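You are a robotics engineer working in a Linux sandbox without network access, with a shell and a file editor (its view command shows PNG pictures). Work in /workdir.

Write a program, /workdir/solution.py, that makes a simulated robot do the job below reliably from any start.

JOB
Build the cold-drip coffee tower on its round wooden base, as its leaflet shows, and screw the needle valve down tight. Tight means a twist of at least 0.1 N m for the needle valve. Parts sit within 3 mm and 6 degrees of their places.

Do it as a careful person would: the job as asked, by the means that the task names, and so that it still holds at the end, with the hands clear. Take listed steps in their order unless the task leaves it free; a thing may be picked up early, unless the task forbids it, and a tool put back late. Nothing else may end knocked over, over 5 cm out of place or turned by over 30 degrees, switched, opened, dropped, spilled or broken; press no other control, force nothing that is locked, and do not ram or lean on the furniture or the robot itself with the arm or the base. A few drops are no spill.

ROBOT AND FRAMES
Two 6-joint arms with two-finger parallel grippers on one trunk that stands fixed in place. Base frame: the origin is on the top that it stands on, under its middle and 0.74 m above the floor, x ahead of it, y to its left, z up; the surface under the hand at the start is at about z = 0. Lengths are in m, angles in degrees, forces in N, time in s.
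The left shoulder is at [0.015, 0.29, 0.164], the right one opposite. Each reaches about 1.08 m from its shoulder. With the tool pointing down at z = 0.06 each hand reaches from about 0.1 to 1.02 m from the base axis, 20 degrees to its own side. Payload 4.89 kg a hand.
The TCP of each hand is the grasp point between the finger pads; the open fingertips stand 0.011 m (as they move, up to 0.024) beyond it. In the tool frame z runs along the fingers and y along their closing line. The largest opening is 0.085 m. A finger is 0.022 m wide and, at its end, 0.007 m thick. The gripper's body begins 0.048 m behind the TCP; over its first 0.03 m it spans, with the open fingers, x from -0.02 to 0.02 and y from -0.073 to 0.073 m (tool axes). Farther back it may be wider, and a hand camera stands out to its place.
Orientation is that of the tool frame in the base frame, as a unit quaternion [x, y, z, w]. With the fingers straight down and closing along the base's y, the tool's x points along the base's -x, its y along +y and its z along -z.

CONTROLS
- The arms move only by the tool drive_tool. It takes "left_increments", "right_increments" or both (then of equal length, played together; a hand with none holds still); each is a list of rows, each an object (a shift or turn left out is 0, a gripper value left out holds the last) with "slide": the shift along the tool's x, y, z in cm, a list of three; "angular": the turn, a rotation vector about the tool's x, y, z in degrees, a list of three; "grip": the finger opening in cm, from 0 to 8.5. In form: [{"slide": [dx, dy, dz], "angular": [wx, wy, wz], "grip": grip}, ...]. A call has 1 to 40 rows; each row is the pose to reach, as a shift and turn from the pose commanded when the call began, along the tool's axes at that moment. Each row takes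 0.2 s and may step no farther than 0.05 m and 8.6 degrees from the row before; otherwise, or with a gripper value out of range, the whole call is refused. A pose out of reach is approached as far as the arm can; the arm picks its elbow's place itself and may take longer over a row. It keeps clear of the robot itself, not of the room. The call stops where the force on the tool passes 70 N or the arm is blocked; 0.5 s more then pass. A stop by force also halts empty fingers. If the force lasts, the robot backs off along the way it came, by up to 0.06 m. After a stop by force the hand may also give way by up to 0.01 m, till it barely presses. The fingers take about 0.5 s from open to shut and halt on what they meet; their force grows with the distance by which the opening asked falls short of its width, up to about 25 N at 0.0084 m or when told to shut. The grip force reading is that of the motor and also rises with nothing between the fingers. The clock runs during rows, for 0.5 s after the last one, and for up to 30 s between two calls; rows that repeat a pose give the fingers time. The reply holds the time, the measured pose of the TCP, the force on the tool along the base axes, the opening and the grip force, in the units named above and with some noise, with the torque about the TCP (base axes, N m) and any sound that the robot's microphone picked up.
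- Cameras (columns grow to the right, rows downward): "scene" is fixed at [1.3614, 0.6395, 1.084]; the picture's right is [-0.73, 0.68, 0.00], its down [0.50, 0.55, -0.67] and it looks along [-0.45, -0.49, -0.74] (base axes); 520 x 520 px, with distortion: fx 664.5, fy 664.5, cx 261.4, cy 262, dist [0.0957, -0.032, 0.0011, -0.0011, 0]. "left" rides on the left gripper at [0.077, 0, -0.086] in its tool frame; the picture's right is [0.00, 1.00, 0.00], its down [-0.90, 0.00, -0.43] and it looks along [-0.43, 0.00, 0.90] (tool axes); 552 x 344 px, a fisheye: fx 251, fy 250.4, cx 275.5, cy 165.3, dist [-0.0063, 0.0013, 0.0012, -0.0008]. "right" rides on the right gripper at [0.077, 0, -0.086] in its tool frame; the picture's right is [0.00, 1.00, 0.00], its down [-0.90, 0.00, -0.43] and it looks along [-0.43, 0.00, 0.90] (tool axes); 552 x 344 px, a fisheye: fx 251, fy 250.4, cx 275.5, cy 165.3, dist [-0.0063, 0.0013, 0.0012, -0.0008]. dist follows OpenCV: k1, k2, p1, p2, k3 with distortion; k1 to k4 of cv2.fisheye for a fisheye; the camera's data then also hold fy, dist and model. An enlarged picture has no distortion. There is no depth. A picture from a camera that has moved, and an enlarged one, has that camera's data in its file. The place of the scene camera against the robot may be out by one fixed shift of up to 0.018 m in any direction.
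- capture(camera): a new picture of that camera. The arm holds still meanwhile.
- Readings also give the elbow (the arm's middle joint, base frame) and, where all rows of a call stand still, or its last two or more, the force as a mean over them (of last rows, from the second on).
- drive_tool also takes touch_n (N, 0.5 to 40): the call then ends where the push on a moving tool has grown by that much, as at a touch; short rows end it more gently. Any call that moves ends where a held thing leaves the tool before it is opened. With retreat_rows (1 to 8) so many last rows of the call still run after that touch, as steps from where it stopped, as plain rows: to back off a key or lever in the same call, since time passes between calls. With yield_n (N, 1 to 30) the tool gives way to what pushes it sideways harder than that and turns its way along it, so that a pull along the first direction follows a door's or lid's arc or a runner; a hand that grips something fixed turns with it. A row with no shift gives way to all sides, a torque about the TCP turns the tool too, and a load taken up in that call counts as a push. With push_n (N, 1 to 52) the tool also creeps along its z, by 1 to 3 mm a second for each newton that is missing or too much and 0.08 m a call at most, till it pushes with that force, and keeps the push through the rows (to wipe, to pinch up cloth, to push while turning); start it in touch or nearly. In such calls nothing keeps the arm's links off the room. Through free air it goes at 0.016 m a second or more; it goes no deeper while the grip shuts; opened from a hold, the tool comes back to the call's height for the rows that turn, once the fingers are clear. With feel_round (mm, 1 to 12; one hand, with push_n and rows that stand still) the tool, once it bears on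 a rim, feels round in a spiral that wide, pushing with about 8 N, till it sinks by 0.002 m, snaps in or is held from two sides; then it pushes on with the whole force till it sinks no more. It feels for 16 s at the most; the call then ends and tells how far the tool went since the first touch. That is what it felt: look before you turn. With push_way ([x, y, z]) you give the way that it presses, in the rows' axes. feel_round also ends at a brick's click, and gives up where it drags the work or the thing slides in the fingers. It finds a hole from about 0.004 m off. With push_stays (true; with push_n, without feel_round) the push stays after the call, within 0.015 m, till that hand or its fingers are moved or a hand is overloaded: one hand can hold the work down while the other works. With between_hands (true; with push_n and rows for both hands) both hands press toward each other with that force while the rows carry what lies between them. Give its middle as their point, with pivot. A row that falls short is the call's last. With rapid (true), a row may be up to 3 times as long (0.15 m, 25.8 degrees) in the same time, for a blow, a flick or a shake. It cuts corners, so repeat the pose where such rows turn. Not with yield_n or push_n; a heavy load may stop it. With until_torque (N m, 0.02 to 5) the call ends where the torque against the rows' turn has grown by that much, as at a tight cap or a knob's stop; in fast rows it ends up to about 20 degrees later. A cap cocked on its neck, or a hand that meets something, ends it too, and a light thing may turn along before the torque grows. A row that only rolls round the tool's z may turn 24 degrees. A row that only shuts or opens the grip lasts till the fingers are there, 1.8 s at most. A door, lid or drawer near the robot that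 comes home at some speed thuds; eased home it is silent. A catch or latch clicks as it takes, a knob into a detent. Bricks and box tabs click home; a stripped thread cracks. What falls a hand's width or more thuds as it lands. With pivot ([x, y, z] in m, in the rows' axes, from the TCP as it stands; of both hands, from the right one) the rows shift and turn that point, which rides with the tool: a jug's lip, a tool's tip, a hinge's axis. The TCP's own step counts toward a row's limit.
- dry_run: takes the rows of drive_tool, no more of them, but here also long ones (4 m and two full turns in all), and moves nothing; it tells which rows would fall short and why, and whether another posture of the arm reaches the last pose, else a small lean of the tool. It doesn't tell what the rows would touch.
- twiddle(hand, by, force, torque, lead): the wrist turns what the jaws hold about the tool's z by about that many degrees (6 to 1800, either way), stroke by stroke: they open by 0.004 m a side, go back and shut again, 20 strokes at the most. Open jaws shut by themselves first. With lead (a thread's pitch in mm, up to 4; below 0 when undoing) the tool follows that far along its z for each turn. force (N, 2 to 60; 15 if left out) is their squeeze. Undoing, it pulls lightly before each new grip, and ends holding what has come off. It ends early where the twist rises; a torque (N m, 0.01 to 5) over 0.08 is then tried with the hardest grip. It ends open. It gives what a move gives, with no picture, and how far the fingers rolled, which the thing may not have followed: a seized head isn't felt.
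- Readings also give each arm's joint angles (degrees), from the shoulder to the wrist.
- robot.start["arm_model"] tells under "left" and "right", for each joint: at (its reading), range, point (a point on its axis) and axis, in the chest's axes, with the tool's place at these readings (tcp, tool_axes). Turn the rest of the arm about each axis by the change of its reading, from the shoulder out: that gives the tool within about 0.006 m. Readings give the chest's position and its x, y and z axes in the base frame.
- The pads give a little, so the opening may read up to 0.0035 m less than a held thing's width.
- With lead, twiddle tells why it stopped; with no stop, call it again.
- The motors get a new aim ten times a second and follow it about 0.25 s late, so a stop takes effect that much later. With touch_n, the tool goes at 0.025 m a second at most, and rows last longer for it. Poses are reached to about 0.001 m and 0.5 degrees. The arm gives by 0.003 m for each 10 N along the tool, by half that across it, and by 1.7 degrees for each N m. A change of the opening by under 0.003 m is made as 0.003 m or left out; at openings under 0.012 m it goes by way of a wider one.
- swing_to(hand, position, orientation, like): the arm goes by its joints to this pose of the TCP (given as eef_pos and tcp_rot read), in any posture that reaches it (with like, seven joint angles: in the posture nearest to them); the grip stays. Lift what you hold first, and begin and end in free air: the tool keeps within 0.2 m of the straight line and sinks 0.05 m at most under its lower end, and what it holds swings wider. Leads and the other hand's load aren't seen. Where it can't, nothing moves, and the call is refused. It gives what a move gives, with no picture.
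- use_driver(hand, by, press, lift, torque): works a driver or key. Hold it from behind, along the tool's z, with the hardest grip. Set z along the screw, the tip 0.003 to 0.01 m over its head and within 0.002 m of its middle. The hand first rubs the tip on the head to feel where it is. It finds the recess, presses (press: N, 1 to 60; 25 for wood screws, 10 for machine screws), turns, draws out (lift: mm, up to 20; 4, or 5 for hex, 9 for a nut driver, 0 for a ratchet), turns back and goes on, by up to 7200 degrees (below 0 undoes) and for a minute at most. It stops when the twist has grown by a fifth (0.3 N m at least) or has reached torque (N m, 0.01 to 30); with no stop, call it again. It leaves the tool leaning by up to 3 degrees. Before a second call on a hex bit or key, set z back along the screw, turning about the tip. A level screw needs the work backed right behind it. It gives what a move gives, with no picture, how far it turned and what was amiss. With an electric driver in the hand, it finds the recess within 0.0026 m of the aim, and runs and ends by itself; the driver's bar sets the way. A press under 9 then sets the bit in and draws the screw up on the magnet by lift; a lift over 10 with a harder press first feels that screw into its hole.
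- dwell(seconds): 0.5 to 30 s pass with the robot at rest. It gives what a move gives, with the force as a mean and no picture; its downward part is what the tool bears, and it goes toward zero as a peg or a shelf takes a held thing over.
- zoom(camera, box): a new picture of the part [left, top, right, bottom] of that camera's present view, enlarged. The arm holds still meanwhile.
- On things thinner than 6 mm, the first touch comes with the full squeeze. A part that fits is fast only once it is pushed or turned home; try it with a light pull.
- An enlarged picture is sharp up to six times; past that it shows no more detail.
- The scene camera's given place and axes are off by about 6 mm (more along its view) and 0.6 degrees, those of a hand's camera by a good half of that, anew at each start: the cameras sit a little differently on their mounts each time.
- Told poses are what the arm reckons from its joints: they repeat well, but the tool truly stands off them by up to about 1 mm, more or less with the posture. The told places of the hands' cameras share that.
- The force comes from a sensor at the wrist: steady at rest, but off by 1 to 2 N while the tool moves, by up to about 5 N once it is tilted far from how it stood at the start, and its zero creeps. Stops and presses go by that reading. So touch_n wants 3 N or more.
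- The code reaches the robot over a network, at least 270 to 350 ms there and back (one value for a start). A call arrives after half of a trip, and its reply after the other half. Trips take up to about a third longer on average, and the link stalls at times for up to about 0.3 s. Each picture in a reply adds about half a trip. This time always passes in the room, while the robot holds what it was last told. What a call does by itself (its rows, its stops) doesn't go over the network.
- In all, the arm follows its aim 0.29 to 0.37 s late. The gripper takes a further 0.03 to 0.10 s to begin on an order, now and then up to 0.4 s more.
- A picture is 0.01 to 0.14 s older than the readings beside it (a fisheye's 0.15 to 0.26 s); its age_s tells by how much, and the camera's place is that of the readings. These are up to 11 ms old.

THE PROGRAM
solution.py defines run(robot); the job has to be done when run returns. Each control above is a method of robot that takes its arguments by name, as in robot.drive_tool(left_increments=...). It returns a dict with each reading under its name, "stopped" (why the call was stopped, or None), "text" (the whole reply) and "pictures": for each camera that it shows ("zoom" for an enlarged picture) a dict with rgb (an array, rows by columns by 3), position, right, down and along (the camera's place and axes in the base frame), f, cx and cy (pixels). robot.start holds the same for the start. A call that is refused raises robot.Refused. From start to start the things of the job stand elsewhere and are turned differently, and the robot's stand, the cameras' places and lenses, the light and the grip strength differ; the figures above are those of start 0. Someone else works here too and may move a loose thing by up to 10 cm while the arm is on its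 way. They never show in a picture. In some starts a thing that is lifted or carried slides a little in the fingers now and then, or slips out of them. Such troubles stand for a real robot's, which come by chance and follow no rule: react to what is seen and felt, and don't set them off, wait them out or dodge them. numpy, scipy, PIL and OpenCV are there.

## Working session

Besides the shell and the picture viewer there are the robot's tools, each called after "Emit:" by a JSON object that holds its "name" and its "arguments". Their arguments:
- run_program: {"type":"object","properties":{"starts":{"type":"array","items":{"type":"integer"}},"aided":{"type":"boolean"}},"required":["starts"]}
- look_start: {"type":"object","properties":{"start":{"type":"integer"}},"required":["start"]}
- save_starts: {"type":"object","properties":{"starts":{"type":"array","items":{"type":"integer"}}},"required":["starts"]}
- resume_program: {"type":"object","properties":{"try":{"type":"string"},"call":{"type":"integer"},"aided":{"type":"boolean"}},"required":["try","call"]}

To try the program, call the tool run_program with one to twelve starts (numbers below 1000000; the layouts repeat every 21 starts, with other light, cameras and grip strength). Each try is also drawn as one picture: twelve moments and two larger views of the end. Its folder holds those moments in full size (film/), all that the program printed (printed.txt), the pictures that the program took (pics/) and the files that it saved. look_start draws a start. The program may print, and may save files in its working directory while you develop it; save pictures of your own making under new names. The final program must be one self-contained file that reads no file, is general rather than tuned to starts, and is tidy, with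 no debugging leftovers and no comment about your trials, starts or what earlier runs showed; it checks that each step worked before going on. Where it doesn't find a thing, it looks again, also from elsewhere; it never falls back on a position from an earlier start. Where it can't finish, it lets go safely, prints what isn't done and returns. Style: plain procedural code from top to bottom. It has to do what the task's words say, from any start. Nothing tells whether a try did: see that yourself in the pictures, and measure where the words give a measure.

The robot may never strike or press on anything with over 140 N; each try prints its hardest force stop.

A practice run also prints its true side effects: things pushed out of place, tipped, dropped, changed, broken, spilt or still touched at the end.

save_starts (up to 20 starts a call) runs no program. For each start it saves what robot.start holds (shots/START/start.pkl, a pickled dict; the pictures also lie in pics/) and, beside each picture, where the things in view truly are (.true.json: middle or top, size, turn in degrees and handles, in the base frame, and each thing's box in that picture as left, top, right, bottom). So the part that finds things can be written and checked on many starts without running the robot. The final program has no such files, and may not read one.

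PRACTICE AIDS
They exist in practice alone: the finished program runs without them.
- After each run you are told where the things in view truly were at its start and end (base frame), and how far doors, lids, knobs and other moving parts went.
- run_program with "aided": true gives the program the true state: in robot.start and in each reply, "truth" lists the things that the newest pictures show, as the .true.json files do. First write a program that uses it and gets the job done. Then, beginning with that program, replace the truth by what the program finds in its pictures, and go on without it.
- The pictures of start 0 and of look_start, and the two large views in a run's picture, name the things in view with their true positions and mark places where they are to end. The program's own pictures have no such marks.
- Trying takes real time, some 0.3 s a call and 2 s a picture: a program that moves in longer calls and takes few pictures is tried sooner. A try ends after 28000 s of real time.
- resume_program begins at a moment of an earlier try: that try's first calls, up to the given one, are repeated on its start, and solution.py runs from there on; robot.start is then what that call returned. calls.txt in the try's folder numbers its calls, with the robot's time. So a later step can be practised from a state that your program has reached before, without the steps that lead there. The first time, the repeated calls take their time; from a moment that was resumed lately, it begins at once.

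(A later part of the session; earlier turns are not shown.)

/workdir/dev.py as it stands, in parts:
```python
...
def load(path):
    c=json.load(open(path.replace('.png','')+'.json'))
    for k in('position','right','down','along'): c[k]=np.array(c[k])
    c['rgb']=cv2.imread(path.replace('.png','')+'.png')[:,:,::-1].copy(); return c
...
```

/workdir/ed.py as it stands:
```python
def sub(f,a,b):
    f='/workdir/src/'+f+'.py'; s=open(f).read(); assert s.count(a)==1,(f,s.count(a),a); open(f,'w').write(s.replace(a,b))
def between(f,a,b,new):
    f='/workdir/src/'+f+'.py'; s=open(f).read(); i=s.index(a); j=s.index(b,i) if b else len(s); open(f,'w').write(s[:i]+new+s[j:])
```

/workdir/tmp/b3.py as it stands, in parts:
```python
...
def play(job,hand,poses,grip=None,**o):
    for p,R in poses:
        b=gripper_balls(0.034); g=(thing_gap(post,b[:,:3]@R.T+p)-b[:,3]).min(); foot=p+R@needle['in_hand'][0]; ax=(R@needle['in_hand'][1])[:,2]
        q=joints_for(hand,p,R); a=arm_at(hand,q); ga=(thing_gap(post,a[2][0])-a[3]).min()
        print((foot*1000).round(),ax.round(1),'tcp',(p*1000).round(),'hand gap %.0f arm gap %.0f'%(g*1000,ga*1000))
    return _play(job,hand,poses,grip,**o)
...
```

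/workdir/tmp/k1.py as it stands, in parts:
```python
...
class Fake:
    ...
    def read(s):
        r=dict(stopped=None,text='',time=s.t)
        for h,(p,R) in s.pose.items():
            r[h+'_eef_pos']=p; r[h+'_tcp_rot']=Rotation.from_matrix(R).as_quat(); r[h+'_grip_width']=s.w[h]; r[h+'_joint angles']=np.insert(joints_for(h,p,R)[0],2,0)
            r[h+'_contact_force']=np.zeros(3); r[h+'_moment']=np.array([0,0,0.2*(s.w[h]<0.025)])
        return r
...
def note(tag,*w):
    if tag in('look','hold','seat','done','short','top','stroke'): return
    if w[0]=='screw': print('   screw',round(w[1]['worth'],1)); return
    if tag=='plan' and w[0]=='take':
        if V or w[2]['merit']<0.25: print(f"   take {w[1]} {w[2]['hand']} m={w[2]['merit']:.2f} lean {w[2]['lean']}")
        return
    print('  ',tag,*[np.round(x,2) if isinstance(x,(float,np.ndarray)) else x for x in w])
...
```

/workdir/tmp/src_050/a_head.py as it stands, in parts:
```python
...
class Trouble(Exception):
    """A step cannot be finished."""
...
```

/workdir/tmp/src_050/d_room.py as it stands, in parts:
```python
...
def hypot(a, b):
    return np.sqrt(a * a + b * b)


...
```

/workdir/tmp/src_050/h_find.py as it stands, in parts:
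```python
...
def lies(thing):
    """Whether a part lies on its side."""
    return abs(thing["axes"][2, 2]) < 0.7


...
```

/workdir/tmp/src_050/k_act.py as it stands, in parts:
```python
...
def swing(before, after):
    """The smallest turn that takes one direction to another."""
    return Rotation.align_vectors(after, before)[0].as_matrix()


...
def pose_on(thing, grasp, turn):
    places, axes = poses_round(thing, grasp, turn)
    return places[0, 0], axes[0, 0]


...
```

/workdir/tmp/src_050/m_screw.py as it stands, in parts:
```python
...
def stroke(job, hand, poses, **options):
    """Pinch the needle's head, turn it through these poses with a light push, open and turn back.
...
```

```bash
cd /workdir && for s in 55 49 46; do awk '/plan screw/{f=1} f' runs/050_start$s/log.txt | head -24 | cut -c1-170; echo; done; cat src/l_stage.py
```

```text
plan screw worth=6.98 holder=left hand=right [315.0 310.0 305.0 300.0 295.0 290.0 285.0 280.0 275.0 270.0 265.0 260.0 255.0 250.0 245.0 240.0 235.0 230.0 225.0 220.0 215.
   @call 712 t 1673.8
  185 top lid agree 0.74 view 0.59 d=[-0.4 -1.2 -1.9] rot=[0.0 0.0 0.0] at [813.5 38.5 294.7]
      715 drive l touch_n z=297.4 F=[-1.2 -0.2 2.0] M=[0.31 -0.11 0.06] w=73.7 g=0 
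      716 drive l  z=297.9 F=[-1.3 0.1 4.9] M=[0.33 -0.08 0.06] w=58.7 g=36 
  186 top needle agree 0.60 view 0.51 d=[-0.0 1.7 0.4] rot=[0.0 0.0 0.0] at [813.9 41.4 238.8]
      719 drive r touch_n z=342.7 F=[0.1 0.6 1.5] M=[-0.11 -0.06 0.08] w=31.2 g=0 
      720 drive r  z=342.4 F=[-1.4 0.3 1.4] M=[-0.06 -0.06 0.06] w=21.6 g=37 
      721 drive r until_torque z=342.1 F=[1.4 1.0 2.8] M=[-0.05 0.07 -0.06] w=21.6 g=37 
      722 drive r  z=341.5 F=[1.5 0.1 0.1] M=[-0.06 0.09 -0.07] w=31.7 g=0 
  stroke 110.2 False -0.055
      724 drive r  z=342.5 F=[-2.1 0.5 1.5] M=[-0.10 0.01 0.11] w=21.6 g=37 
      725 drive r until_torque z=342.1 F=[0.4 -0.5 2.7] M=[-0.06 0.07 -0.05] w=21.6 g=36 
      726 drive r  z=340.9 F=[1.5 0.0 -0.1] M=[-0.04 0.11 -0.07] w=31.7 g=0 
  stroke 110.2 False -0.045
      728 drive r  z=342.4 F=[-1.9 0.4 1.4] M=[0.00 0.03 0.09] w=21.6 g=37 
      729 drive r until_torque z=342.2 F=[-0.2 -0.9 2.5] M=[-0.05 0.09 -0.03] w=21.6 g=37 
      730 drive r  z=341.3 F=[1.8 0.2 0.2] M=[-0.06 0.15 -0.10] w=30.8 g=0 
  stroke 110 False -0.01
      732 drive r  z=341.9 F=[-2.8 0.5 1.7] M=[-0.05 -0.09 0.11] w=22.0 g=37 
      733 drive r until_torque z=341.5 F=[0.7 -0.5 2.4] M=[-0.06 0.09 -0.06] w=22.0 g=37 
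      734 drive r  z=340.3 F=[1.4 0.2 0.1] M=[-0.06 0.08 -0.09] w=31.7 g=0 
  stroke 110.1 False -0.06
      736 drive r  z=341.4 F=[-3.1 0.5 2.4] M=[-0.14 0.02 0.11] w=22.0 g=36 

plan screw worth=6.08 holder=right hand=left [115.0 110.0 105.0 100.0 95.0 90.0 85.0 80.0 75.0 70.0 65.0 60.0 55.0 50.0 45.0 40.0 35.0 30.0 25.0 20.0 15.0 10.0]
   @call 572 t 1332.4
  147 top lid agree 0.78 view 0.69 d=[-0.8 0.5 -0.9] rot=[0.0 0.0 0.0] at [820.4 -6.8 295.7]
      575 drive r touch_n z=297.6 F=[-2.3 -2.7 1.3] M=[0.11 -0.25 -0.35] w=73.3 g=0 
      576 drive r  z=298.1 F=[-2.7 -2.9 3.5] M=[0.20 -0.22 -0.45] w=58.9 g=36 
  148 top needle agree 0.74 view 0.51 d=[0.5 -1.7 0.6] rot=[0.0 0.0 0.0] at [821.6 -9.0 239.0]
      579 drive l touch_n z=342.8 F=[1.1 2.4 0.4] M=[-0.31 0.15 -0.31] w=31.2 g=0 
      580 drive l  z=342.9 F=[1.1 3.9 1.2] M=[-0.40 0.11 -0.34] w=21.7 g=36 
      581 drive l until_torque z=342.6 F=[0.8 1.6 1.6] M=[-0.16 0.03 -0.20] w=21.7 g=37 stopped in row 8 (left hand): the torque grew by the amount asked; the commanded p
      582 drive l  z=342.6 F=[0.2 1.5 0.8] M=[-0.18 0.05 -0.21] w=31.5 g=0 
  stroke 27.5 True 0.085
      584 drive l  z=342.9 F=[0.7 3.6 0.1] M=[-0.33 0.05 -0.34] w=21.7 g=37 
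      585 drive l until_torque z=342.8 F=[0.7 0.7 1.4] M=[-0.18 0.02 -0.25] w=21.7 g=37 stopped in row 10 (left hand): the torque grew by the amount asked; the commanded 
      586 drive l  z=342.7 F=[0.8 1.4 0.1] M=[-0.18 0.01 -0.22] w=31.5 g=0 
  stroke 41.14 True 0.025
      588 drive l  z=342.8 F=[1.0 4.1 2.0] M=[-0.30 0.06 -0.29] w=21.7 g=37 
      589 drive l until_torque z=342.5 F=[1.1 0.7 0.9] M=[-0.11 -0.01 -0.20] w=21.7 g=37 stopped in row 13 (left hand): the torque grew by the amount asked; the commanded
      590 drive l  z=342.4 F=[1.2 0.9 0.2] M=[-0.12 0.02 -0.21] w=31.5 g=0 
  stroke 56.47 True 0.11
      592 drive l  z=342.7 F=[0.9 5.5 0.9] M=[-0.32 0.09 -0.34] w=22.0 g=37 
      593 drive l until_torque z=342.6 F=[1.1 1.5 1.6] M=[-0.22 -0.08 -0.20] w=22.0 g=36 stopped in row 9 (left hand): the torque grew by the amount asked; the commanded 
      594 drive l  z=342.5 F=[0.6 1.5 0.2] M=[-0.19 0.00 -0.22] w=31.5 g=0 
  stroke 35.97 True 0.11
      596 drive l  z=342.5 F=[0.3 4.3 1.1] M=[-0.33 0.07 -0.37] w=21.7 g=36 

plan screw worth=5.72 holder=right hand=left [85.0 80.0 75.0 70.0 65.0 60.0 55.0 50.0 45.0 40.0 35.0 30.0 25.0 20.0 15.0 10.0 5.0]
   @call 592 t 1437.1
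  144 top lid agree 0.78 view 0.69 d=[-0.8 -0.8 -0.2] rot=[0.0 0.0 0.0] at [825.7 22.6 296.4]
      595 drive r touch_n z=297.5 F=[-3.8 0.5 1.7] M=[-0.23 -0.23 -0.44] w=73.6 g=0 
      596 drive r  z=297.8 F=[-3.9 0.1 1.2] M=[-0.15 -0.26 -0.44] w=58.4 g=37 
  145 top needle agree 0.69 view 0.51 d=[-0.7 1.9 -0.7] rot=[0.0 0.0 0.0] at [825.8 25.3 237.7]
      599 drive l touch_n z=342.2 F=[-1.5 0.5 0.7] M=[-0.03 -0.16 0.00] w=31.2 g=0 
      600 drive l  z=342.4 F=[-0.9 -0.2 1.5] M=[0.06 -0.03 -0.01] w=22.0 g=36 
      601 drive l until_torque z=342.6 F=[4.0 0.4 2.6] M=[-0.05 0.11 0.02] w=22.0 g=37 
      602 drive l  z=342.6 F=[0.4 0.3 -0.2] M=[-0.11 0.12 -0.04] w=31.6 g=0 
  stroke 79.94 False 0.095
      604 drive l  z=342.7 F=[-0.8 0.0 1.6] M=[0.00 -0.03 -0.10] w=21.6 g=37 
      605 drive l until_torque z=342.7 F=[3.7 1.0 2.2] M=[-0.24 0.10 0.00] w=21.6 g=37 
      606 drive l  z=342.8 F=[0.7 0.8 -0.3] M=[-0.19 0.13 -0.07] w=31.6 g=0 
  stroke 80.05 False 0.055
      608 drive l  z=342.1 F=[-0.6 0.1 0.1] M=[-0.06 -0.11 -0.06] w=22.0 g=37 
      609 drive l until_torque z=342.5 F=[3.3 2.0 3.8] M=[-0.04 0.02 0.04] w=22.0 g=37 
      610 drive l  z=342.6 F=[0.2 0.9 -0.1] M=[-0.16 0.08 -0.04] w=31.6 g=0 
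  stroke 80.01 False 0.08
      612 drive l  z=342.4 F=[-0.7 0.8 0.4] M=[-0.07 -0.11 -0.07] w=21.6 g=37 
      613 drive l until_torque z=342.4 F=[1.1 1.5 4.8] M=[-0.16 0.12 0.05] w=21.6 g=37 
      614 drive l  z=342.5 F=[-0.3 1.0 -0.2] M=[-0.19 0.04 0.02] w=31.6 g=0 
  stroke 79.87 False 0.025
      616 drive l  z=342.2 F=[-1.3 0.2 0.8] M=[-0.03 -0.10 -0.02] w=22.0 g=36 


# ---------------------------------------------------------------- bringing parts within reach

GOOD = 0.3
WAYS = np.array([turned(angle)[:, 0] for angle in range(0, 360, 15)])
# How the needle's tip pulls a part: the tip's height, the height at which it touches, how far behind the part's axis
# it stands there, and the longest pull (mm); then how far it may slant (degrees).
HOOKS = {"lid": (8, 15, 0, 80, 24), "funnel": (2.5, 5.5, 0, 80, 24), "vessel": (19, 19, -10, 80, 12), "chamber": (6, 6, -7, 80, 12),
         "ring": (6, 19, -15, 80, 36), "sieve": (11.5, 21, 13, 30, 36), "filter": (1.5, 4, 25, 30, 36), "finial": (9, 11.5, 17, 20, 36),
         "carafe": (3, 10, 43, 40, 12), "base": (13, 19, 0, 40, 12)}

# Rough pinches on the lying needle: how far from its tip, how far under its axis the fingertips reach, the opening,
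# how the closing line is turned from square (degrees), and how much the pinch is worth.
ROUGH_PINCHES = [(0.083, 0.007, 0.032, (-20, -10, 10, 20), 1.0), (0.083, -0.004, 0.022, (80, 90, 100), 0.9), (0.083, -0.004, 0.031, (45, 60, 120, 135), 0.4),
                 (0.06, 0.005, 0.021, (-20, 0, 20), 0.9), (0.038, 0.004, 0.021, (-20, 0, 20), 0.7), (0.018, 0.003, 0.021, (-20, 0, 20), 0.5)]


def loose_parts(job, kind=None):
    return [t for t in job["things"] if kind in (None, t["kind"]) and not any(t is b for b in job["built"])]


def imagine(job, number):
    """The room as it will be when a step's turn has come, and that step's seat."""
    seats, done = seats_of(job["built"][0]), len(job["built"]) - 1
    left = loose_parts(job)
    for seat in seats[done:number]:
        if seat["kind"] != seats[number]["kind"]:
            del left[[t["kind"] for t in left].index(seat["kind"])]
    return {**job, "things": job["built"] + seats[done:number] + left}, seats[number]


def step_of(job, thing):
    """The step that a loose part is likely to serve."""
    steps = [number for number, step in enumerate(STEPS) if step[0] == thing["kind"] and number >= len(job["built"]) - 1]
    return steps[[t is thing for t in loose_parts(job, thing["kind"])].index(True)]


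def spread(thing):
    """The radius that a resting part takes up on the table."""
    return max(RADIUS[thing["kind"]], lies(thing) * HEIGHT[thing["kind"]] / 2)


def room_at(job, thing, places):
    """The gap that a part would have to all else with its middle over these places of the table."""
    gaps = [leaflet_gap(leaflet, places + 0.01 * UP) for leaflet in job["leaflets"]]
    for other in others_than(job, thing) + job["fences"]:
        if not is_held(job, other):
            gaps.append(thing_gap(other, places + 0.01 * UP) if "block" in other else
                        np.linalg.norm((places - middle_of(other))[..., :2], axis=-1) - spread(other))
    return np.min(gaps, 0) - spread(thing)


def resting_seats(job, thing, away_from=None):
    """Free poses for a part on the table or on the rack, which both hands reach; those that are near and roomy first."""
    kind, places = thing["kind"], grid_over([[0.66, -0.6], [0.93, 0.76]], 0.01).reshape(-1, 3)
    room = room_at(job, thing, places)
    if away_from is not None:
        room = np.minimum(room, np.linalg.norm((places - away_from["foot"])[:, :2], axis=1) - 0.13)
    inland = np.min([thing_gap(fence, places) for fence in job["fences"]], 0).clip(0, 0.2)
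    roomy = peaks(places, np.where(room > 0.015, 0.2 + 6 * np.minimum(room, 0.06) - abs(places[:, 0] - 0.77) + inland, 0), 0.05, 24)
    others = peaks(places, np.where(room > 0.01, 2 - places[:, 0] - abs(places[:, 1] - thing["foot"][1]), 0), 0.035, 70)
    spots = list(places[roomy + others])
    if kind != "ring" and HEIGHT[kind] < 0.08 and away_from is None:
        rack = job["blocks"][0]
        on_rack = rack["foot"] + np.outer([0, -0.035, 0.035, -0.07, 0.07], rack["axes"][:, 1]) + RACK[2] * UP
        spots[8:8] = on_rack[room_at({**job, "blocks": []}, thing, on_rack) > 0.008]
    slender = HEIGHT[kind] > 0.08
    headings = range(0, 360, 30) if is_fallen(thing) or slender and is_held(job, thing) else []
    ways = [way for way in rests(kind, headings) if lies(way) or not (slender or lies(thing) and is_fallen(way))]
    return [as_seat(kind, {**way, "foot": spot + way["foot"]}) for spot in spots for way in ways]


def rough_pinches(job, needle):
    """Plans to take the lying needle by any bit of it that the fingers get at, best first."""
    turn, plans = spins(needle)[0], []
    own_axes, along = needle["axes"] @ turned(turn), needle["axes"][:, 2]
    for place, dip, opening, yaws, worth in ROUGH_PINCHES:
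        headings, leans = (a.ravel() for a in np.meshgrid(np.r_[yaws, np.add(yaws, 180)], np.arange(-50, 51, 10.0)))
        axes, slant = tool_axes(headings + np.degrees(np.arctan2(along[1], along[0])), leans), np.radians(leans)
        corner = np.c_[0.011 * np.clip(leans / 30, -1, 1), 0 * leans, fingertip(0.015) + 0 * leans]
        places = needle["foot"] + place * along - np.einsum("nij,nj->ni", axes, corner)
        places[:, 2] = needle["foot"][2] + place * along[2] - dip + 0.011 * abs(np.sin(slant)) + fingertip(0.015) * np.cos(slant)
        for hand in SIDE:
            merits = worth * ease(job, hand, places, axes, opening, np.outer([0, 0.5, 1], lift_for(needle) * UP), [needle])
            plans += [{"merit": merits[k], "hand": hand, "turn": turn, "opening": opening,
                       "grasp": [(places[k] - needle["foot"]) @ own_axes, own_axes.T @ axes[k]]} for k in np.argsort(-merits)[:3]]
    return sorted(plans, key=lambda plan: -plan["merit"])


def promise(job, thing, after, pose):
    """How well a part serves its step from a pose. It counts a little that it can be carried on from there, or at least be raised."""
    onward = np.where(STYLES <= SHALLOW, 0.2, np.interp(abs(LEANS), [40, 60, 120, 135, 155], [0.16, 0.11, 0.06, 0.035, 0.005]))[:, None]
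    return plan_grasp(job, thing, {hand: np.maximum(after[hand], onward) for hand in SIDE}, pose)["merit"]


def relocate(job, thing, world, seat, least, away_from=None):
    """Put a part down where it serves its seat better than at present, if it can be carried there with the least merit given."""
    proper = plan_grasp(job, thing)["merit"]
    rough = rough_pinches(job, thing)[:6] if thing["kind"] == "needle" and lies(thing) and proper < GOOD else []
    if max([proper] + [plan["merit"] for plan in rough]) <= least:
        return False

    def carry_to(rest):
        plans = [{**plan, "merit": min(plan["merit"], setting_merits(job, plan["hand"], thing, rest, plan["grasp"], spins(rest))[0].max())}
                 for plan in rough]
        return max(plans + ([plan_grasp(job, thing, seat_merits(job, thing, rest))] if proper > least else []), key=lambda plan: plan["merit"])

    after, rests = seat_merits(world, thing, seat), resting_seats(job, thing, away_from)
    best = {"merit": 0.003 + 1.1 * (away_from is None) * promise(world, thing, after, thing)}
    for enough, rest in zip(np.linspace(0.6, -0.3, len(rests)).clip(0.1 if is_fallen(thing) else GOOD - 0.02), rests):
        later = promise(world, thing, after, rest)
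        plan = carry_to(rest) if later > best["merit"] + 0.002 else {"merit": 0.0}
        if plan["merit"] > least and min(later, 3 * plan["merit"]) > best["merit"]:
            best = {"merit": min(later, 3 * plan["merit"]), "plan": plan, "rest": rest}
        if "plan" in best and best["merit"] > min(enough, 2.5 * max([proper] + [plan["merit"] for plan in rough])):
            break
    if "plan" not in best:
        return False
    note("plan", "relocate", thing["kind"], best["merit"], best["rest"]["foot"] * 1000, best["rest"]["axes"][:, 2])
    take(job, thing, best["plan"])
    set_down(job, best["plan"]["hand"], best["rest"])
    return True


def slide_field(job, thing):
    """Places round a part, and how far it would have to slide from each to where it can be taken with ease."""
    grid = middle_of(thing) * [1, 1, 0] + grid_over([[-0.2, -0.2], [0.105, 0.205]], 0.01)
    free = (room_at(job, thing, grid) > min(0.004, room_at(job, thing, grid[20, 20]) - 0.001)) & (grid[..., 0] < grid[20, 20, 0] + 0.015)
    few = np.flatnonzero((LEANS % 15 == 0) & ((STYLES == (LAID_SHALLOW if lies(thing) else UPENDED)) if is_fallen(thing) else (STYLES == DEEP) & (LEANS >= -45) & (LEANS <= 0)))
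    places, axes = poses_round(thing, [g[few] for g in grasps_for(thing["kind"])], spins(thing)[::1 if lies(thing) else 2])
    places = places + (grid[free] - grid[20, 20])[:, None, None]
    axes, good = np.broadcast_to(axes, places.shape + (3,)), np.zeros(free.shape, bool)
    for hand in SIDE:
        good[free] |= ease(job, hand, places, axes, GRIPS[thing["kind"]][0] * MM + max(GAPS), [0 * UP], [thing]).max((1, 2)) > 0.5
    field = np.where(ndimage.binary_erosion(good), 0.0, 9.0)
    for _ in range(30):
        field = np.where(free, ndimage.grey_erosion(field, structure=-0.01 * np.hypot(*np.mgrid[-2:3, -2:3]), mode="constant", cval=9), 9)
    return grid, field


def useful_pulls(job, thing, grid, field):
    """The straight pulls (way, length, worth) that bring a part nearer to where it can be taken, best first."""
    start, pulls = middle_of(thing) * [1, 1, 0], []
    lengths = np.arange(0, 0.0201 if lies(thing) else HOOKS[thing["kind"]][3] * MM + 1e-4, 0.005)
    for way in WAYS:
        path = start + lengths[:, None] * way
        cells = ((path - grid[0, 0])[:, :2] / 0.01).T
        known = ndimage.map_coordinates(np.float64(field < 1), cells, order=1)
        left = ndimage.map_coordinates(field * (field < 1), cells, order=1) / np.maximum(known, 1e-9) + 9 * (known < 0.01)
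        room = room_at(job, thing, path)
        gain = np.where(np.minimum.accumulate(room) > min(0.003, room[0] - 0.0005), left[0] - left, 0)
        best = (gain - 0.3 * lengths).argmax()
        if left[0] < 1 and best > 0:
            pulls.append((way, lengths[best], gain[best] - 0.3 * lengths[best]))
    return sorted(pulls, key=lambda pull: -pull[2])[:8]


def hook_poses(thing, way, headings, slants):
    """Poses of the needle that hook a part to pull it this way, and how far over them it is clear of the part."""
    kind, point = thing["kind"], middle_of(thing) * [1, 1, 0]
    if is_fallen(thing):
        along = abs(way @ thing["axes"][:, 2])
        tip, touch, behind = 0.002, 0.009 if lies(thing) else 0.002, along * HEIGHT[kind] / 2 + np.sqrt(1 - along**2) * RADIUS[kind] + 0.007
    else:
        tip, touch, behind = np.array(HOOKS[kind][:3]) * MM
    if kind == "base":
        point = point + max(HOLES @ thing["axes"].T, key=lambda hole: hole @ way)
    axes = Rotation.from_euler("ZY", np.c_[headings, -slants], degrees=True).as_matrix()
    depths = (touch - tip) * (1 - (behind == 0) * abs(slants) / 40)
    feet = point - behind * way + touch * UP - axes[:, :, 2] * (depths / axes[:, 2, 2])[:, None]
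    return feet, axes, (2 * RADIUS[kind] if lies(thing) else HEIGHT[kind]) + 0.012 - tip


def sink_for(thing):
    """How far the needle slides down a part while it pulls: its rub keeps a standing finial from tipping over."""
    return 0.007 * (thing["kind"] == "finial" and not is_fallen(thing))


def shaft_of(foot, axes):
    """Points along the needle's axis."""
    return foot[..., None, :] + axes[..., None, :, 2] * np.linspace(0.003, 0.08, 30)[:, None]


def hook_merits(job, hand, thing, way, length, grasps):
    """By grasp of the needle: how well a hand can pull a part so, and the needle's best heading and slant for it."""
    most, needle = 12 if lies(thing) else HOOKS[thing["kind"]][4], loose_parts(job, "needle")[0]
    headings, slants = (a.ravel() for a in np.meshgrid(np.arange(0, 360, 10.0), np.arange(-most, most + 1, 12.0)))
    feet, axes, rise = hook_poses(thing, way, headings, slants)
    shaft = shaft_of(feet, axes)
    others = [t for t in others_than(job, thing) if t is not needle]
    clear = np.min([balls_gap(others, shaft + share * length * way, 0.005) for share in (0, 0.5, 1)], 0) > 0
    if lies(thing) or HOOKS[thing["kind"]][2]:
        clear &= np.min([thing_gap(thing, shaft + share * rise * UP).min(1) for share in np.linspace(0, 1, 9)], 0) > 0.004
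    if sink_for(thing):
        # The shaft must not lean forward, or it pushes at the top of the head.
        clear = clear * (abs(axes[:, :, 2] @ way + 0.075) < 0.085) * np.interp(abs(slants), [12, 24, 36], [1, 0.3, 0.1])
    elif thing["kind"] in ("vessel", "chamber") and not lies(thing):
        clear = clear * np.where(axes[:, :, 2] @ way > 0.08, 0.15, 1)
    places = feet + np.einsum("nij,gj->gni", axes, np.reshape(grasps[0], (-1, 3)))
    shifts = [0 * UP, length * way - sink_for(thing) * UP, rise * UP, max(length, 0.03) * way + rise * UP]
    merits = ease(job, hand, places, axes @ np.reshape(grasps[1], (-1, 1, 3, 3)), 0.022, shifts, [needle]) * clear * (1 - 0.005 * abs(slants))
    return merits.max(1), headings[merits.argmax(1)], slants[merits.argmax(1)]


def take_needle(job, thing, pulls):
    """Take the needle in the grasp that serves these pulls best; gives the hand, or None if none serves."""
    needle, grasps = loose_parts(job, "needle")[0], grasps_for("needle")
    useful = np.flatnonzero((abs(LEANS) <= 50) & np.isin(STYLES, (DEEP, LAID_DEEP)))
    after = {hand: np.zeros((len(LEANS), 1)) for hand in SIDE}
    for hand in SIDE:
        for way, length, worth in pulls:
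            merits = hook_merits(job, hand, thing, way, length, [g[useful] for g in grasps])[0]
            after[hand][useful, 0] = np.maximum(after[hand][useful, 0], merits * worth / pulls[0][2])
    plan = plan_grasp(job, needle, after)
    if plan["merit"] <= 0:
        return None
    take(job, needle, plan)
    return plan["hand"]


def pull(job, hand, thing, pulls):
    """Make the best of these pulls with the held needle; tells whether any was within reach."""
    needle = job["held"][hand]
    options = [(hook_merits(job, hand, thing, way, length, grasp_of(needle)), way, length, worth) for way, length, worth in pulls]
    (merit, heading, slant), way, length, _ = max(options, key=lambda o: min(o[0][0][0], 0.6) * o[3])
    note("plan", "pull", thing["kind"], hand, merit, heading, slant, way[:2] * length * 1000)
    if merit[0] <= 0:
        return False

    def tool_pose():
        (foot,), (axes,), rise = hook_poses(thing, way, heading, slant)
        return foot + axes @ grasp_of(needle)[0], axes @ grasp_of(needle)[1], rise * UP

    p, axes, rise = tool_pose()
    park(job, OTHER[hand])
    travel(job, hand, p + rise + 0.03 * way, axes)
    if not (check_hold(job, hand) and sight(job, hand, thing)):
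        return True
    p, axes, rise = tool_pose()
    slide(job, hand, p + rise, axes, rest=1)
    if not slide(job, hand, p, step=0.004, touch_n=4)["stopped"] or tcp(job, hand)[0][2] < p[2] + 0.002:
        gaps = [thing_gap(thing, shaft_of(needle["foot"], needle["axes"]) + k * MM * way).min() for k in range(20)]
        slack = max(np.argmax(np.array(gaps) < 0.003), 1) * MM
        slide(job, hand, job["aim"][hand][0] + (length + slack) * way - sink_for(thing) * needle["axes"][:, 2], step=0.003, touch_n=6)
        thing["foot"] = thing["foot"] + max((tcp(job, hand)[0] - p) @ way - slack, 0) * way
        slide(job, hand, job["aim"][hand][0] - 0.5 * slack * way)
    slide(job, hand, job["aim"][hand][0] * [1, 1, 0] + (p + rise) * UP, step=0.006)
    sight(job, hand, thing)
    return True


def drag(job, thing, next_pulls):
    """Slide a part over the table with the needle's tip for as long as there are pulls to make; tells whether it has moved."""
    track, pulls = [thing["foot"].copy()], next_pulls()
    if not pulls:
        return False
    rack_needle(job)
    hand = take_needle(job, thing, pulls)
    if hand is None:
        return False
    while pulls and len(track) < 16 and pull(job, hand, thing, pulls):
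        track.append(thing["foot"].copy())
        pulls = next_pulls() if len(track) < 4 or np.linalg.norm(track[-1] - track[-4]) > 0.004 else []
    put_back(job, hand)
    return np.linalg.norm(track[-1] - track[0]) > 0.004


def clear_round(job, thing, wanted):
    """Move a neighbour away from a part, if without its neighbours it could be taken with the merit wanted; tells whether one was moved."""
    def distance(other):
        return np.linalg.norm(other["foot"] - thing["foot"]) - spread(other)

    def merit_without(parts):
        return plan_grasp({**job, "things": [t for t in job["things"] if not any(t is part for part in parts)]}, thing)["merit"]

    near = [t for t in loose_parts(job) if t is not thing and on_table(t) and distance(t) < 0.11]
    return merit_without(near) >= wanted and any(relocate(job, t, *imagine(job, step_of(job, t)), 0.1, away_from=thing)
                                                 for t in sorted(near, key=lambda t: distance(t) - merit_without([t])))


def slide_near(job, thing):
    """Slide a part toward a place where it can be taken with ease; tells whether it has moved."""
    if thing["kind"] == "needle" or not on_table(thing):
        return False
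    grid, field = slide_field(job, thing)
    return drag(job, thing, lambda: useful_pulls(job, thing, grid, field))


def widen(job, thing):
    """Move a fence back a little from a part that has rolled up to it; tells whether there was one."""
    near = [fence for fence in job["fences"] if thing_gap(fence, middle_of(thing)[None])[0] < 0.1]
    for fence in near:
        fence["foot"][1] += 0.04 * np.sign(fence["foot"][1])
    return bool(near)


def bring_near(job, thing, world, seat, with_seat):
    """Carry or slide a part till it can be taken in the room as it will be (and, if asked, be set in its seat)."""
    for _ in range(10):
        after = seat_merits(world, thing, seat) if with_seat else None
        present = plan_grasp(world, thing, after)["merit"]
        if present >= min(GOOD - 0.05, 0.6 * max(m.max() for m in after.values()) if after else 1):
            return
        if not (relocate(job, thing, world, seat, 0.15) or clear_round(job, thing, max(GOOD, plan_grasp(job, thing)["merit"] + 0.15))
                or slide_near(job, thing) or relocate(job, thing, world, seat, 0.0)
                or present < 0.1 and (widen(job, thing) or clear_round(job, thing, 0.0))):
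            return


def rack_needle(job):
    """Stand the needle back in the rack if it has been dropped."""
    needle = loose_parts(job, "needle")[0]
    if np.linalg.norm(needle["foot"] - needle["home"]["foot"]) > 0.008:
        bring_near(job, needle, job, needle["home"], True)
        plan = plan_grasp(job, needle, seat_merits(job, needle, needle["home"]))
        if plan["merit"] > 0:
            take(job, needle, plan)
            set_down(job, plan["hand"], needle["home"])


def bring_base_near(job):
    """Where a seat is out of reach, slide the base a little way toward the arms."""
    base, start = job["built"][0], job.setdefault("base was", job["built"][0]["foot"].copy())

    def next_pulls():
        left = 0.044 - np.linalg.norm(base["foot"] - start)
        worlds = [imagine(job, number) for number in (2, 13, 17)]
        if left < 0.006 or all(max(m.max() for m in seat_merits(world, None, seat).values()) > GOOD for world, seat in worlds):
            return []
        pulls = [(way, min(left, 0.02), -way[0]) for way in WAYS if way[0] < -0.7]
        return sorted((p for p in pulls if room_at(job, base, base["foot"] + p[0] * p[1]) > 0.002), key=lambda p: -p[2])

    drag(job, base, next_pulls)
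```

```bash
cd /workdir && cat > tmp/s58.py <<'E'
import sys,pickle,glob; sys.path.insert(0,'/workdir')
import numpy as np
for run in sorted(glob.glob('/workdir/runs/04[3-9]_start*')+glob.glob('/workdir/runs/050_start*')):
    try: L=open(run+'/log.txt').read().split('\n')
    except: continue
    idx=[i for i,l in enumerate(L) if ' top needle' in l]
    if not idx: continue
    i=idx[0]; n=int(L[i].split()[0]); f=pickle.load(open(f'{run}/fit{n:03d}.pkl','rb'))
    ray=(f['prior']['foot']-f['picture']['eye'])[:2]; ray/=np.linalg.norm(ray); d=(f['fit']['foot']-f['prior']['foot'])[:2]*1000
    import re
    es=[]
    for j in range(i,len(L)):
        m=re.match(r'  stroke (\S+) (\S+)',L[j])
        if m and m[2]=='False' and float(m[1])>50:
            F=[np.array(re.search(r'F=\[(.*?)\]',L[k])[1].split(),float) for k in (j-2,j-1)]
            dF=F[0]-F[1]; es.append((dF[0]+1j*dF[1])/2.5/(1-np.exp(-1j*np.radians(float(m[1])))))
        if len(es)>=8: break
    if not es: continue
    r=ray[0]+1j*ray[1]; e=np.mean(es)/r; dd=(d[0]+1j*d[1])/r
    print(run[-11:],'ray %4.0f'%np.degrees(np.angle(r)),'vision along/across %5.1f %5.1f'%(dd.real,dd.imag),' force e along/across %5.1f %5.1f'%(e.real,e.imag),'sd %.2f'%np.std(es),len(es))
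E
./py tmp/s58.py
```

```text
044_start39 ray  -10 vision along/across  -0.3  -0.6  force e along/across  -0.1   0.2 sd 0.33 8
044_start40 ray  -14 vision along/across   1.3  -0.5  force e along/across  -0.4  -0.0 sd 0.46 3
045_start23 ray  101 vision along/across   0.4   1.0  force e along/across   1.0   0.5 sd 0.17 8
046_start22 ray  -17 vision along/across   0.7  -0.2  force e along/across  -0.2   0.2 sd 0.32 8
046_start30 ray  146 vision along/across   0.8   2.0  force e along/across  -0.1  -0.2 sd 0.23 8
046_start39 ray   -9 vision along/across  -0.3  -1.4  force e along/across   0.0   0.1 sd 0.53 8
046_start40 ray  -14 vision along/across   1.4   0.7  force e along/across  -0.4  -0.1 sd 0.34 3
047_start48 ray  105 vision along/across   0.4  -0.2  force e along/across  -0.9  -0.5 sd 0.23 8
047_start52 ray  -10 vision along/across   1.0   0.7  force e along/across   0.8   0.5 sd 0.00 1
047_start57 ray   -8 vision along/across   1.6   0.2  force e along/across   1.3  -0.1 sd 0.25 8
050_start46 ray  -21 vision along/across  -1.3   1.6  force e along/across   0.5  -0.2 sd 0.51 8
050_start49 ray    7 vision along/across   0.2  -1.8  force e along/across  -1.0   0.3 sd 0.31 2
050_start55 ray   98 vision along/across   1.7  -0.2  force e along/across  -0.2   0.1 sd 0.39 8
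050_start58 ray  -21 vision along/across  -0.2   4.6  force e along/across   2.4   0.0 sd 0.32 8
```

```bash
cd /workdir && cat > tmp/e51.py <<'E'
import sys; sys.path.insert(0,'/workdir')
from ed import sub
sub('m_screw','''STALL, TIGHT, PITCH, THREAD = 0.15, 0.13, 0.0008, 1080
''','''STALL, TIGHT, PITCH, THREAD = 0.15, 0.13, 0.0008, 1080
# How hard the arm and the tower push back when they are strained sideways (N/m).
STIFFNESS = 2500
''')
sub('m_screw','''    off = 0.7 * seen["there"] * (seen["foot"] - mark["foot"]) * [1, 1, 0]
''','''    off = 0.7 * seen["there"] * ((seen["foot"] - mark["foot"]) @ pose[1][:, 1]) * pose[1][:, 1]
''')
sub('m_screw','''"""Come down from above on the tower with open fingers, after a look at one of its parts as a mark."""''',
 '''"""Come down from above on the tower with open fingers, after a look that puts one of its parts midway between them."""''')
sub('m_screw','''def stroke(job, hand, poses, **options):
    """Pinch the needle's head, turn it through these poses with a light push, open and turn back.
    Tells how far it turned (degrees), whether the twist stopped it, and the twist at its end."""
    play(job, hand, poses[:1], grip=0)
    if abs(job["now"][hand + "_grip_width"] - GRIPS["needle"][0] * MM) > 0.004:
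        raise Trouble("the fingers have missed the needle's head")
''','''def stroke(job, hand, poses, **options):
    """Pinch the needle's head, turn it through these poses with a light push, open and turn back.
    Tells how far it turned (degrees), why it stopped, and the twist and the force that it met at its end."""
    play(job, hand, poses[:1], grip=0)
    if abs(job["now"][hand + "_grip_width"] - GRIPS["needle"][0] * MM) > 0.004:
        raise Trouble("the fingers have missed the needle's head")
''')
sub('m_screw','''    note("stroke", offs[0], "torque" in (reply["stopped"] or ""), twist)
    return offs[0], "torque" in (reply["stopped"] or ""), twist
''','''    note("stroke", offs[0], "torque" in (reply["stopped"] or ""), twist)
    return offs[0], reply["stopped"] or "", twist, np.subtract(reply[hand + "_contact_force"], unloaded[0][hand + "_contact_force"])
''')
sub('m_screw','''        angle, stopped, twist = stroke(job, hand, [pose_on(sunk, grasp, turn) for turn in angles], **options)
        needle["turned"] += angle
        return stopped and angle < 12, twist
''','''        poses = [pose_on(sunk, grasp, turn) for turn in angles]
        angle, stopped, twist, force = stroke(job, hand, poses, **options)
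        needle["turned"] += angle
        if "left the tool" in stopped:
            needle["foot"] = needle["foot"] + 0.0015 * poses[0][1][:, 2] * [1, 1, 0] / max(np.hypot(*poses[0][1][:2, 2]), 0.3)
        elif not stopped and angle > 25 and needle["turned"] < THREAD:
            # A pinch beside the needle's axis strains the arm more and more as the stroke goes on.
            off = force @ [1, 1j, 0] / STIFFNESS / (1 - np.exp(-1j * np.radians(angle)))
            needle["foot"] = needle["foot"] + np.array([off.real, off.imag, 0]) * min(0.7, 0.0015 / max(abs(off), 1e-9), angle / 80)
            note("centre", needle["foot"] * 1000)
        return "torque" in stopped and angle < 12, twist
''')
sub('k_act','''    if kind == "needle" and np.linalg.norm(thing["foot"] - thing["home"]["foot"]) < 0.008 and not lies(thing):
        # A needle that leans in its hole would jam there and take the rack along.
        pivot, turn = thing["foot"] + 0.008 * thing["axes"][:, 2], swing(thing["axes"][:, 2], UP)
''','''    if kind == "needle" and np.hypot(*(thing["foot"] - thing["home"]["foot"])[:2]) < 0.008 and not lies(thing):
        # A needle that leans in its hole would jam there and take the rack along.
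        pivot, turn = thing["foot"] + max(RACK[2] - thing["foot"][2], 0) / 2 * thing["axes"][:, 2], swing(thing["axes"][:, 2], UP)
''')
E
./py tmp/e51.py; grep -n "RACK\b" src/*.py | head; grep -n "socket" src/*.py | cut -c1-220; awk '/INJECTED needle/{f=1} f' runs/050_start42/log.txt | head -70 | cut -c1-200
```

```text
src/c_parts.py:54:RACK = np.array([0.092, 0.214, 0.0225])
src/h_find.py:180:    rack = {"foot": grid.reshape(-1, 3)[best[2]], "axes": turned(best[1]), "block": RACK}
src/j_survey.py:44:    socket = {"kind": "socket", "foot": needle["foot"] * [1, 1, 0] + RACK[2] * UP, "axes": np.eye(3), "in": rack}
src/k_act.py:60:    flats = [(t, t["foot"][2] + HEIGHT[t["kind"]]) for t in job["things"] if "holes" in t and not t.get("lost")] + [(job["blocks"][0], RACK[2])]
src/k_act.py:284:        pivot, turn = thing["foot"] + max(RACK[2] - thing["foot"][2], 0) / 2 * thing["axes"][:, 2], swing(thing["axes"][:, 2], UP)
src/l_stage.py:65:        on_rack = rack["foot"] + np.outer([0, -0.035, 0.035, -0.07, 0.07], rack["axes"][:, 1]) + RACK[2] * UP
src/c_parts.py:5:# The socket is the mouth of the needle's hole in the rack.
src/c_parts.py:19:    "socket": [(0, 0), (3.7, 0), (3.7, 0.1), (0, 0.1)],
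src/c_parts.py:23:           "sieve": [7, 8], "finial": [1, 4, 7], "vessel": [5, 6, 11, 13], "lid": [6, 7, 8], "needle": [6], "socket": [2]}
src/c_parts.py:60:         "finial": 0.42, "vessel": 0.36, "lid": 0.4, "needle": 0.38, "socket": 0.42}
src/j_survey.py:44:    socket = {"kind": "socket", "foot": needle["foot"] * [1, 1, 0] + RACK[2] * UP, "axes": np.eye(3), "in": rack}
src/j_survey.py:45:    needle["home"] = {**as_seat("needle", needle), "on": [socket]}
src/k_act.py:221:def find_socket(job, hand, socket, from_here):
src/k_act.py:223:    places = grid_over(socket["foot"][:2] + [[-0.035], [0.035]], MM, socket["foot"][2]).reshape(-1, 3)
src/k_act.py:224:    for picture in [look(job, hand, socket["foot"], 0.05)] if from_here else view_from_above(job, socket["foot"], 0.05, [], hand):
src/k_act.py:225:        guesses = [socket] + [{**socket, "foot": places[k]} for k in peaks(places, scan(picture, socket, places, MM), 0.01, 5)]
src/k_act.py:226:        seen = max((fit([picture], guess, loose(1), others_than(job, socket)) for guess in guesses), key=lambda f: f["agree"] * f["in_view"])
src/k_act.py:227:        note("socket", socket, {**seen, "picture": picture})
src/k_act.py:229:            socket["in"]["foot"] = socket["in"]["foot"] + seen["foot"] - socket["foot"]
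src/k_act.py:230:            move_to(socket, seen)
src/k_act.py:330:        if number < 2 and seat["on"] and seat["on"][0]["kind"] == "socket":
src/k_act.py:331:            find_socket(job, hand, seat["on"][0], from_here=number == 0)
src/k_act.py:347:    if all(support["kind"] == "socket" for support in seat["on"]):
INJECTED needle [928 -3 32] @ 68
Trying again, because the needle has slipped out of the fingers.
  008 suspects needle @70 0.46/0.8[842 -104 8]z0.1 0.37/0.9[856 -109 8]z0.1 0.19/0.9[860 -50 45]z1.0
  009 examine needle @75 0.65/1.0[847 -95 19]z0.4 0.54/0.5[844 -93 7]z0.1 0.54/0.5[844 -93 7]z0.1
  search needle 1 [846.6 -95.2 18.8] [-0.8 0.4 0.4] 0.6482
The needle is found, fallen over.
plan take needle merit=0.685 hand=left number=79 turn=-179 width=0.022 opening=0.036 lean=-55 style=2
   @call 75 t 204.4
  010 look needle agree 0.60 view 1.00 d=[0.6 0.4 -0.4] rot=[-0.0 -0.0 0.1] at [884.2 -113.9 1.8]
      79 drive l touch_n z=55.6 F=[0.7 0.7 0.2] M=[-0.10 0.06 -0.06] w=36.4 g=0 
      80 drive l  z=55.7 F=[0.4 0.4 0.8] M=[-0.09 0.09 -0.05] w=21.6 g=34 
  011 hold needle agree 0.70 view 0.90 d=[-2.1 0.2 -2.2] rot=[0.1 1.0 -1.3] at [730.4 -151.5 37.4]
  012 seat socket agree 0.81 view 0.82 d=[-1.3 1.6 -0.8] rot=[0.0 0.0 0.0] at [731.7 -150.4 21.7]
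      87 drive l touch_n z=106.4 F=[0.3 -0.4 1.5] M=[0.10 0.01 -0.07] w=21.6 g=35 stopped in row 18 (left hand): touch
  short [0.2 -0.4 -0.9] 0
      88 drive l  z=106.3 F=[0.3 -0.4 0.9] M=[0.14 0.03 -0.08] w=28.4 g=0 
  013 look needle agree 0.57 view 0.88 d=[0.1 -0.1 -0.2] rot=[-0.4 -2.5 0.0] at [731.8 -150.5 5.6]
plan take needle merit=0.877 hand=left number=12 turn=320 width=0.022 opening=0.036 lean=-20 style=0
   @call 90 t 242.6
  014 look needle agree 0.56 view 0.87 d=[0.2 0.1 -0.2] rot=[-0.1 -0.1 0.0] at [732.0 -150.4 5.6]
      94 drive l touch_n z=110.5 F=[0.5 -0.2 1.4] M=[0.10 0.01 -0.05] w=36.4 g=0 
      95 drive l  z=111.0 F=[0.4 0.1 1.7] M=[0.04 -0.02 -0.03] w=22.0 g=35 
plan pull funnel left [0.9] [130.0] [-12.0] [-56.6 56.6]
   @call 97 t 257.0
  015 hold needle agree 0.61 view 0.92 d=[-1.3 1.1 -0.9] rot=[0.6 -0.1 0.3] at [928.6 3.9 29.2]
  016 look funnel agree 0.82 view 1.00 d=[-1.2 0.7 0.2] rot=[0.0 0.0 0.0] at [949.9 -18.7 0.2]
      102 drive l touch_n z=106.3 F=[1.2 0.1 -0.3] M=[0.01 0.14 -0.12] w=21.6 g=35 
  TRUTH @103 funnel now at [897 34 9]
      103 drive l touch_n z=107.1 F=[1.2 0.2 0.0] M=[-0.08 0.08 -0.14] w=21.6 g=35 
  017 look funnel agree 0.85 view 0.64 d=[1.9 -3.8 -0.0] rot=[0.0 0.0 0.0] at [895.4 33.9 -0.0]
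plan pull funnel left [1.0] [100.0] [0.0] [-28.3 28.3]
   @call 106 t 277.2
  018 hold needle agree 0.63 view 0.93 d=[0.1 -0.7 0.2] rot=[-0.5 0.0 -0.0] at [874.4 54.1 29.5]
  019 look funnel agree 0.85 view 1.00 d=[0.3 0.5 0.7] rot=[0.0 0.0 0.0] at [895.7 34.4 0.7]
      111 drive l touch_n z=108.4 F=[0.7 0.4 0.6] M=[0.01 0.07 -0.05] w=21.6 g=35 
  TRUTH @112 funnel now at [869 59 9]
      112 drive l touch_n z=108.7 F=[1.5 -0.1 -0.5] M=[-0.02 0.16 -0.08] w=21.6 g=35 
  020 look funnel agree 0.77 view 0.75 d=[0.5 -3.0 0.8] rot=[0.0 0.0 0.0] at [868.0 59.7 0.8]
plan pull funnel left [1.0] [80.0] [0.0] [-4.8 1.3]
   @call 115 t 292.8
  021 hold needle agree 0.64 view 0.89 d=[-0.1 -1.1 -0.6] rot=[-0.5 -0.3 0.1] at [838.3 66.4 28.6]
  022 look funnel agree 0.72 view 0.86 d=[0.8 0.0 -0.3] rot=[0.0 0.0 0.0] at [868.8 59.8 -0.3]
      120 drive l touch_n z=109.6 F=[0.4 1.0 -0.4] M=[-0.10 0.02 0.01] w=21.6 g=34 
      121 drive l touch_n z=109.3 F=[0.7 -0.5 -0.5] M=[0.06 0.05 -0.04] w=21.6 g=35 
  023 look funnel agree 0.76 view 0.73 d=[3.4 -0.7 0.4] rot=[0.0 0.0 0.0] at [867.6 60.3 0.4]
plan pull funnel left [1.0] [80.0] [0.0] [-5.0 0.0]
   @call 124 t 305.6
  024 hold needle agree 0.60 view 0.88 d=[0.1 0.2 -0.1] rot=[0.2 -0.1 0.0] at [837.9 60.6 29.2]
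  025 look funnel agree 0.70 view 0.75 d=[0.0 -0.2 -0.1] rot=[0.0 0.0 0.0] at [867.6 60.2 -0.1]
      129 drive l touch_n z=109.2 F=[0.1 0.0 0.2] M=[0.05 -0.03 -0.01] w=21.6 g=35 
      130 drive l touch_n z=109.3 F=[0.1 0.1 -0.2] M=[0.03 -0.03 0.00] w=21.6 g=35 
  026 look funnel agree 0.72 view 0.68 d=[3.3 0.3 0.4] rot=[0.0 0.0 0.0] at [865.6 60.4 0.4]
plan pull funnel left [1.0] [80.0] [0.0] [-5.0 0.0]
   @call 133 t 317.9
  027 hold needle agree 0.61 view 0.88 d=[0.1 0.6 0.1] rot=[0.0 -0.1 0.0] at [835.7 61.0 28.6]
  028 look funnel agree 0.70 view 0.74 d=[0.0 0.1 -0.3] rot=[0.0 0.0 0.0] at [865.6 60.6 -0.3]
      138 drive l touch_n z=109.4 F=[0.8 0.0 -0.1] M=[0.04 0.10 -0.03] w=21.6 g=35 
  TRUTH @139 funnel now at [864 59 9]
      139 drive l touch_n z=109.3 F=[0.0 0.3 -0.5] M=[0.00 -0.03 0.00] w=21.6 g=35 
  029 look funnel agree 0.73 view 0.67 d=[2.2 -0.4 0.6] rot=[0.0 0.0 0.0] at [863.0 60.1 0.6]
  030 hold needle agree 0.63 view 0.87 d=[-0.2 -0.6 -0.0] rot=[-0.1 0.1 -0.0] at [859.2 60.0 29.3]
  031 hold needle agree 0.67 view 0.88 d=[-0.4 -0.4 -0.1] rot=[-0.1 0.2 -0.1] at [731.7 -150.8 39.9]
  032 seat socket agree 0.84 view 0.77 d=[-0.2 0.2 -0.6] rot=[0.0 0.0 0.0] at [731.5 -150.3 21.9]
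      149 drive l touch_n z=111.2 F=[0.4 1.3 0.6] M=[-0.16 0.06 0.00] w=21.6 g=35 stopped in row 18 (left hand): touch
  short [0.1 -0.0 -1.2] 0
      150 drive l  z=111.2 F=[0.3 0.8 0.4] M=[-0.09 0.03 0.00] w=28.4 g=0 
  033 look needle agree 0.59 view 0.87 d=[0.0 0.1 -0.1] rot=[1.9 1.5 -0.0] at [731.6 -150.2 5.7]
plan staged
   @call 152 t 348.4
plan take carafe merit=0.996 hand=left number=15 turn=0 width=0.046 opening=0.06 lean=-5 style=0
```

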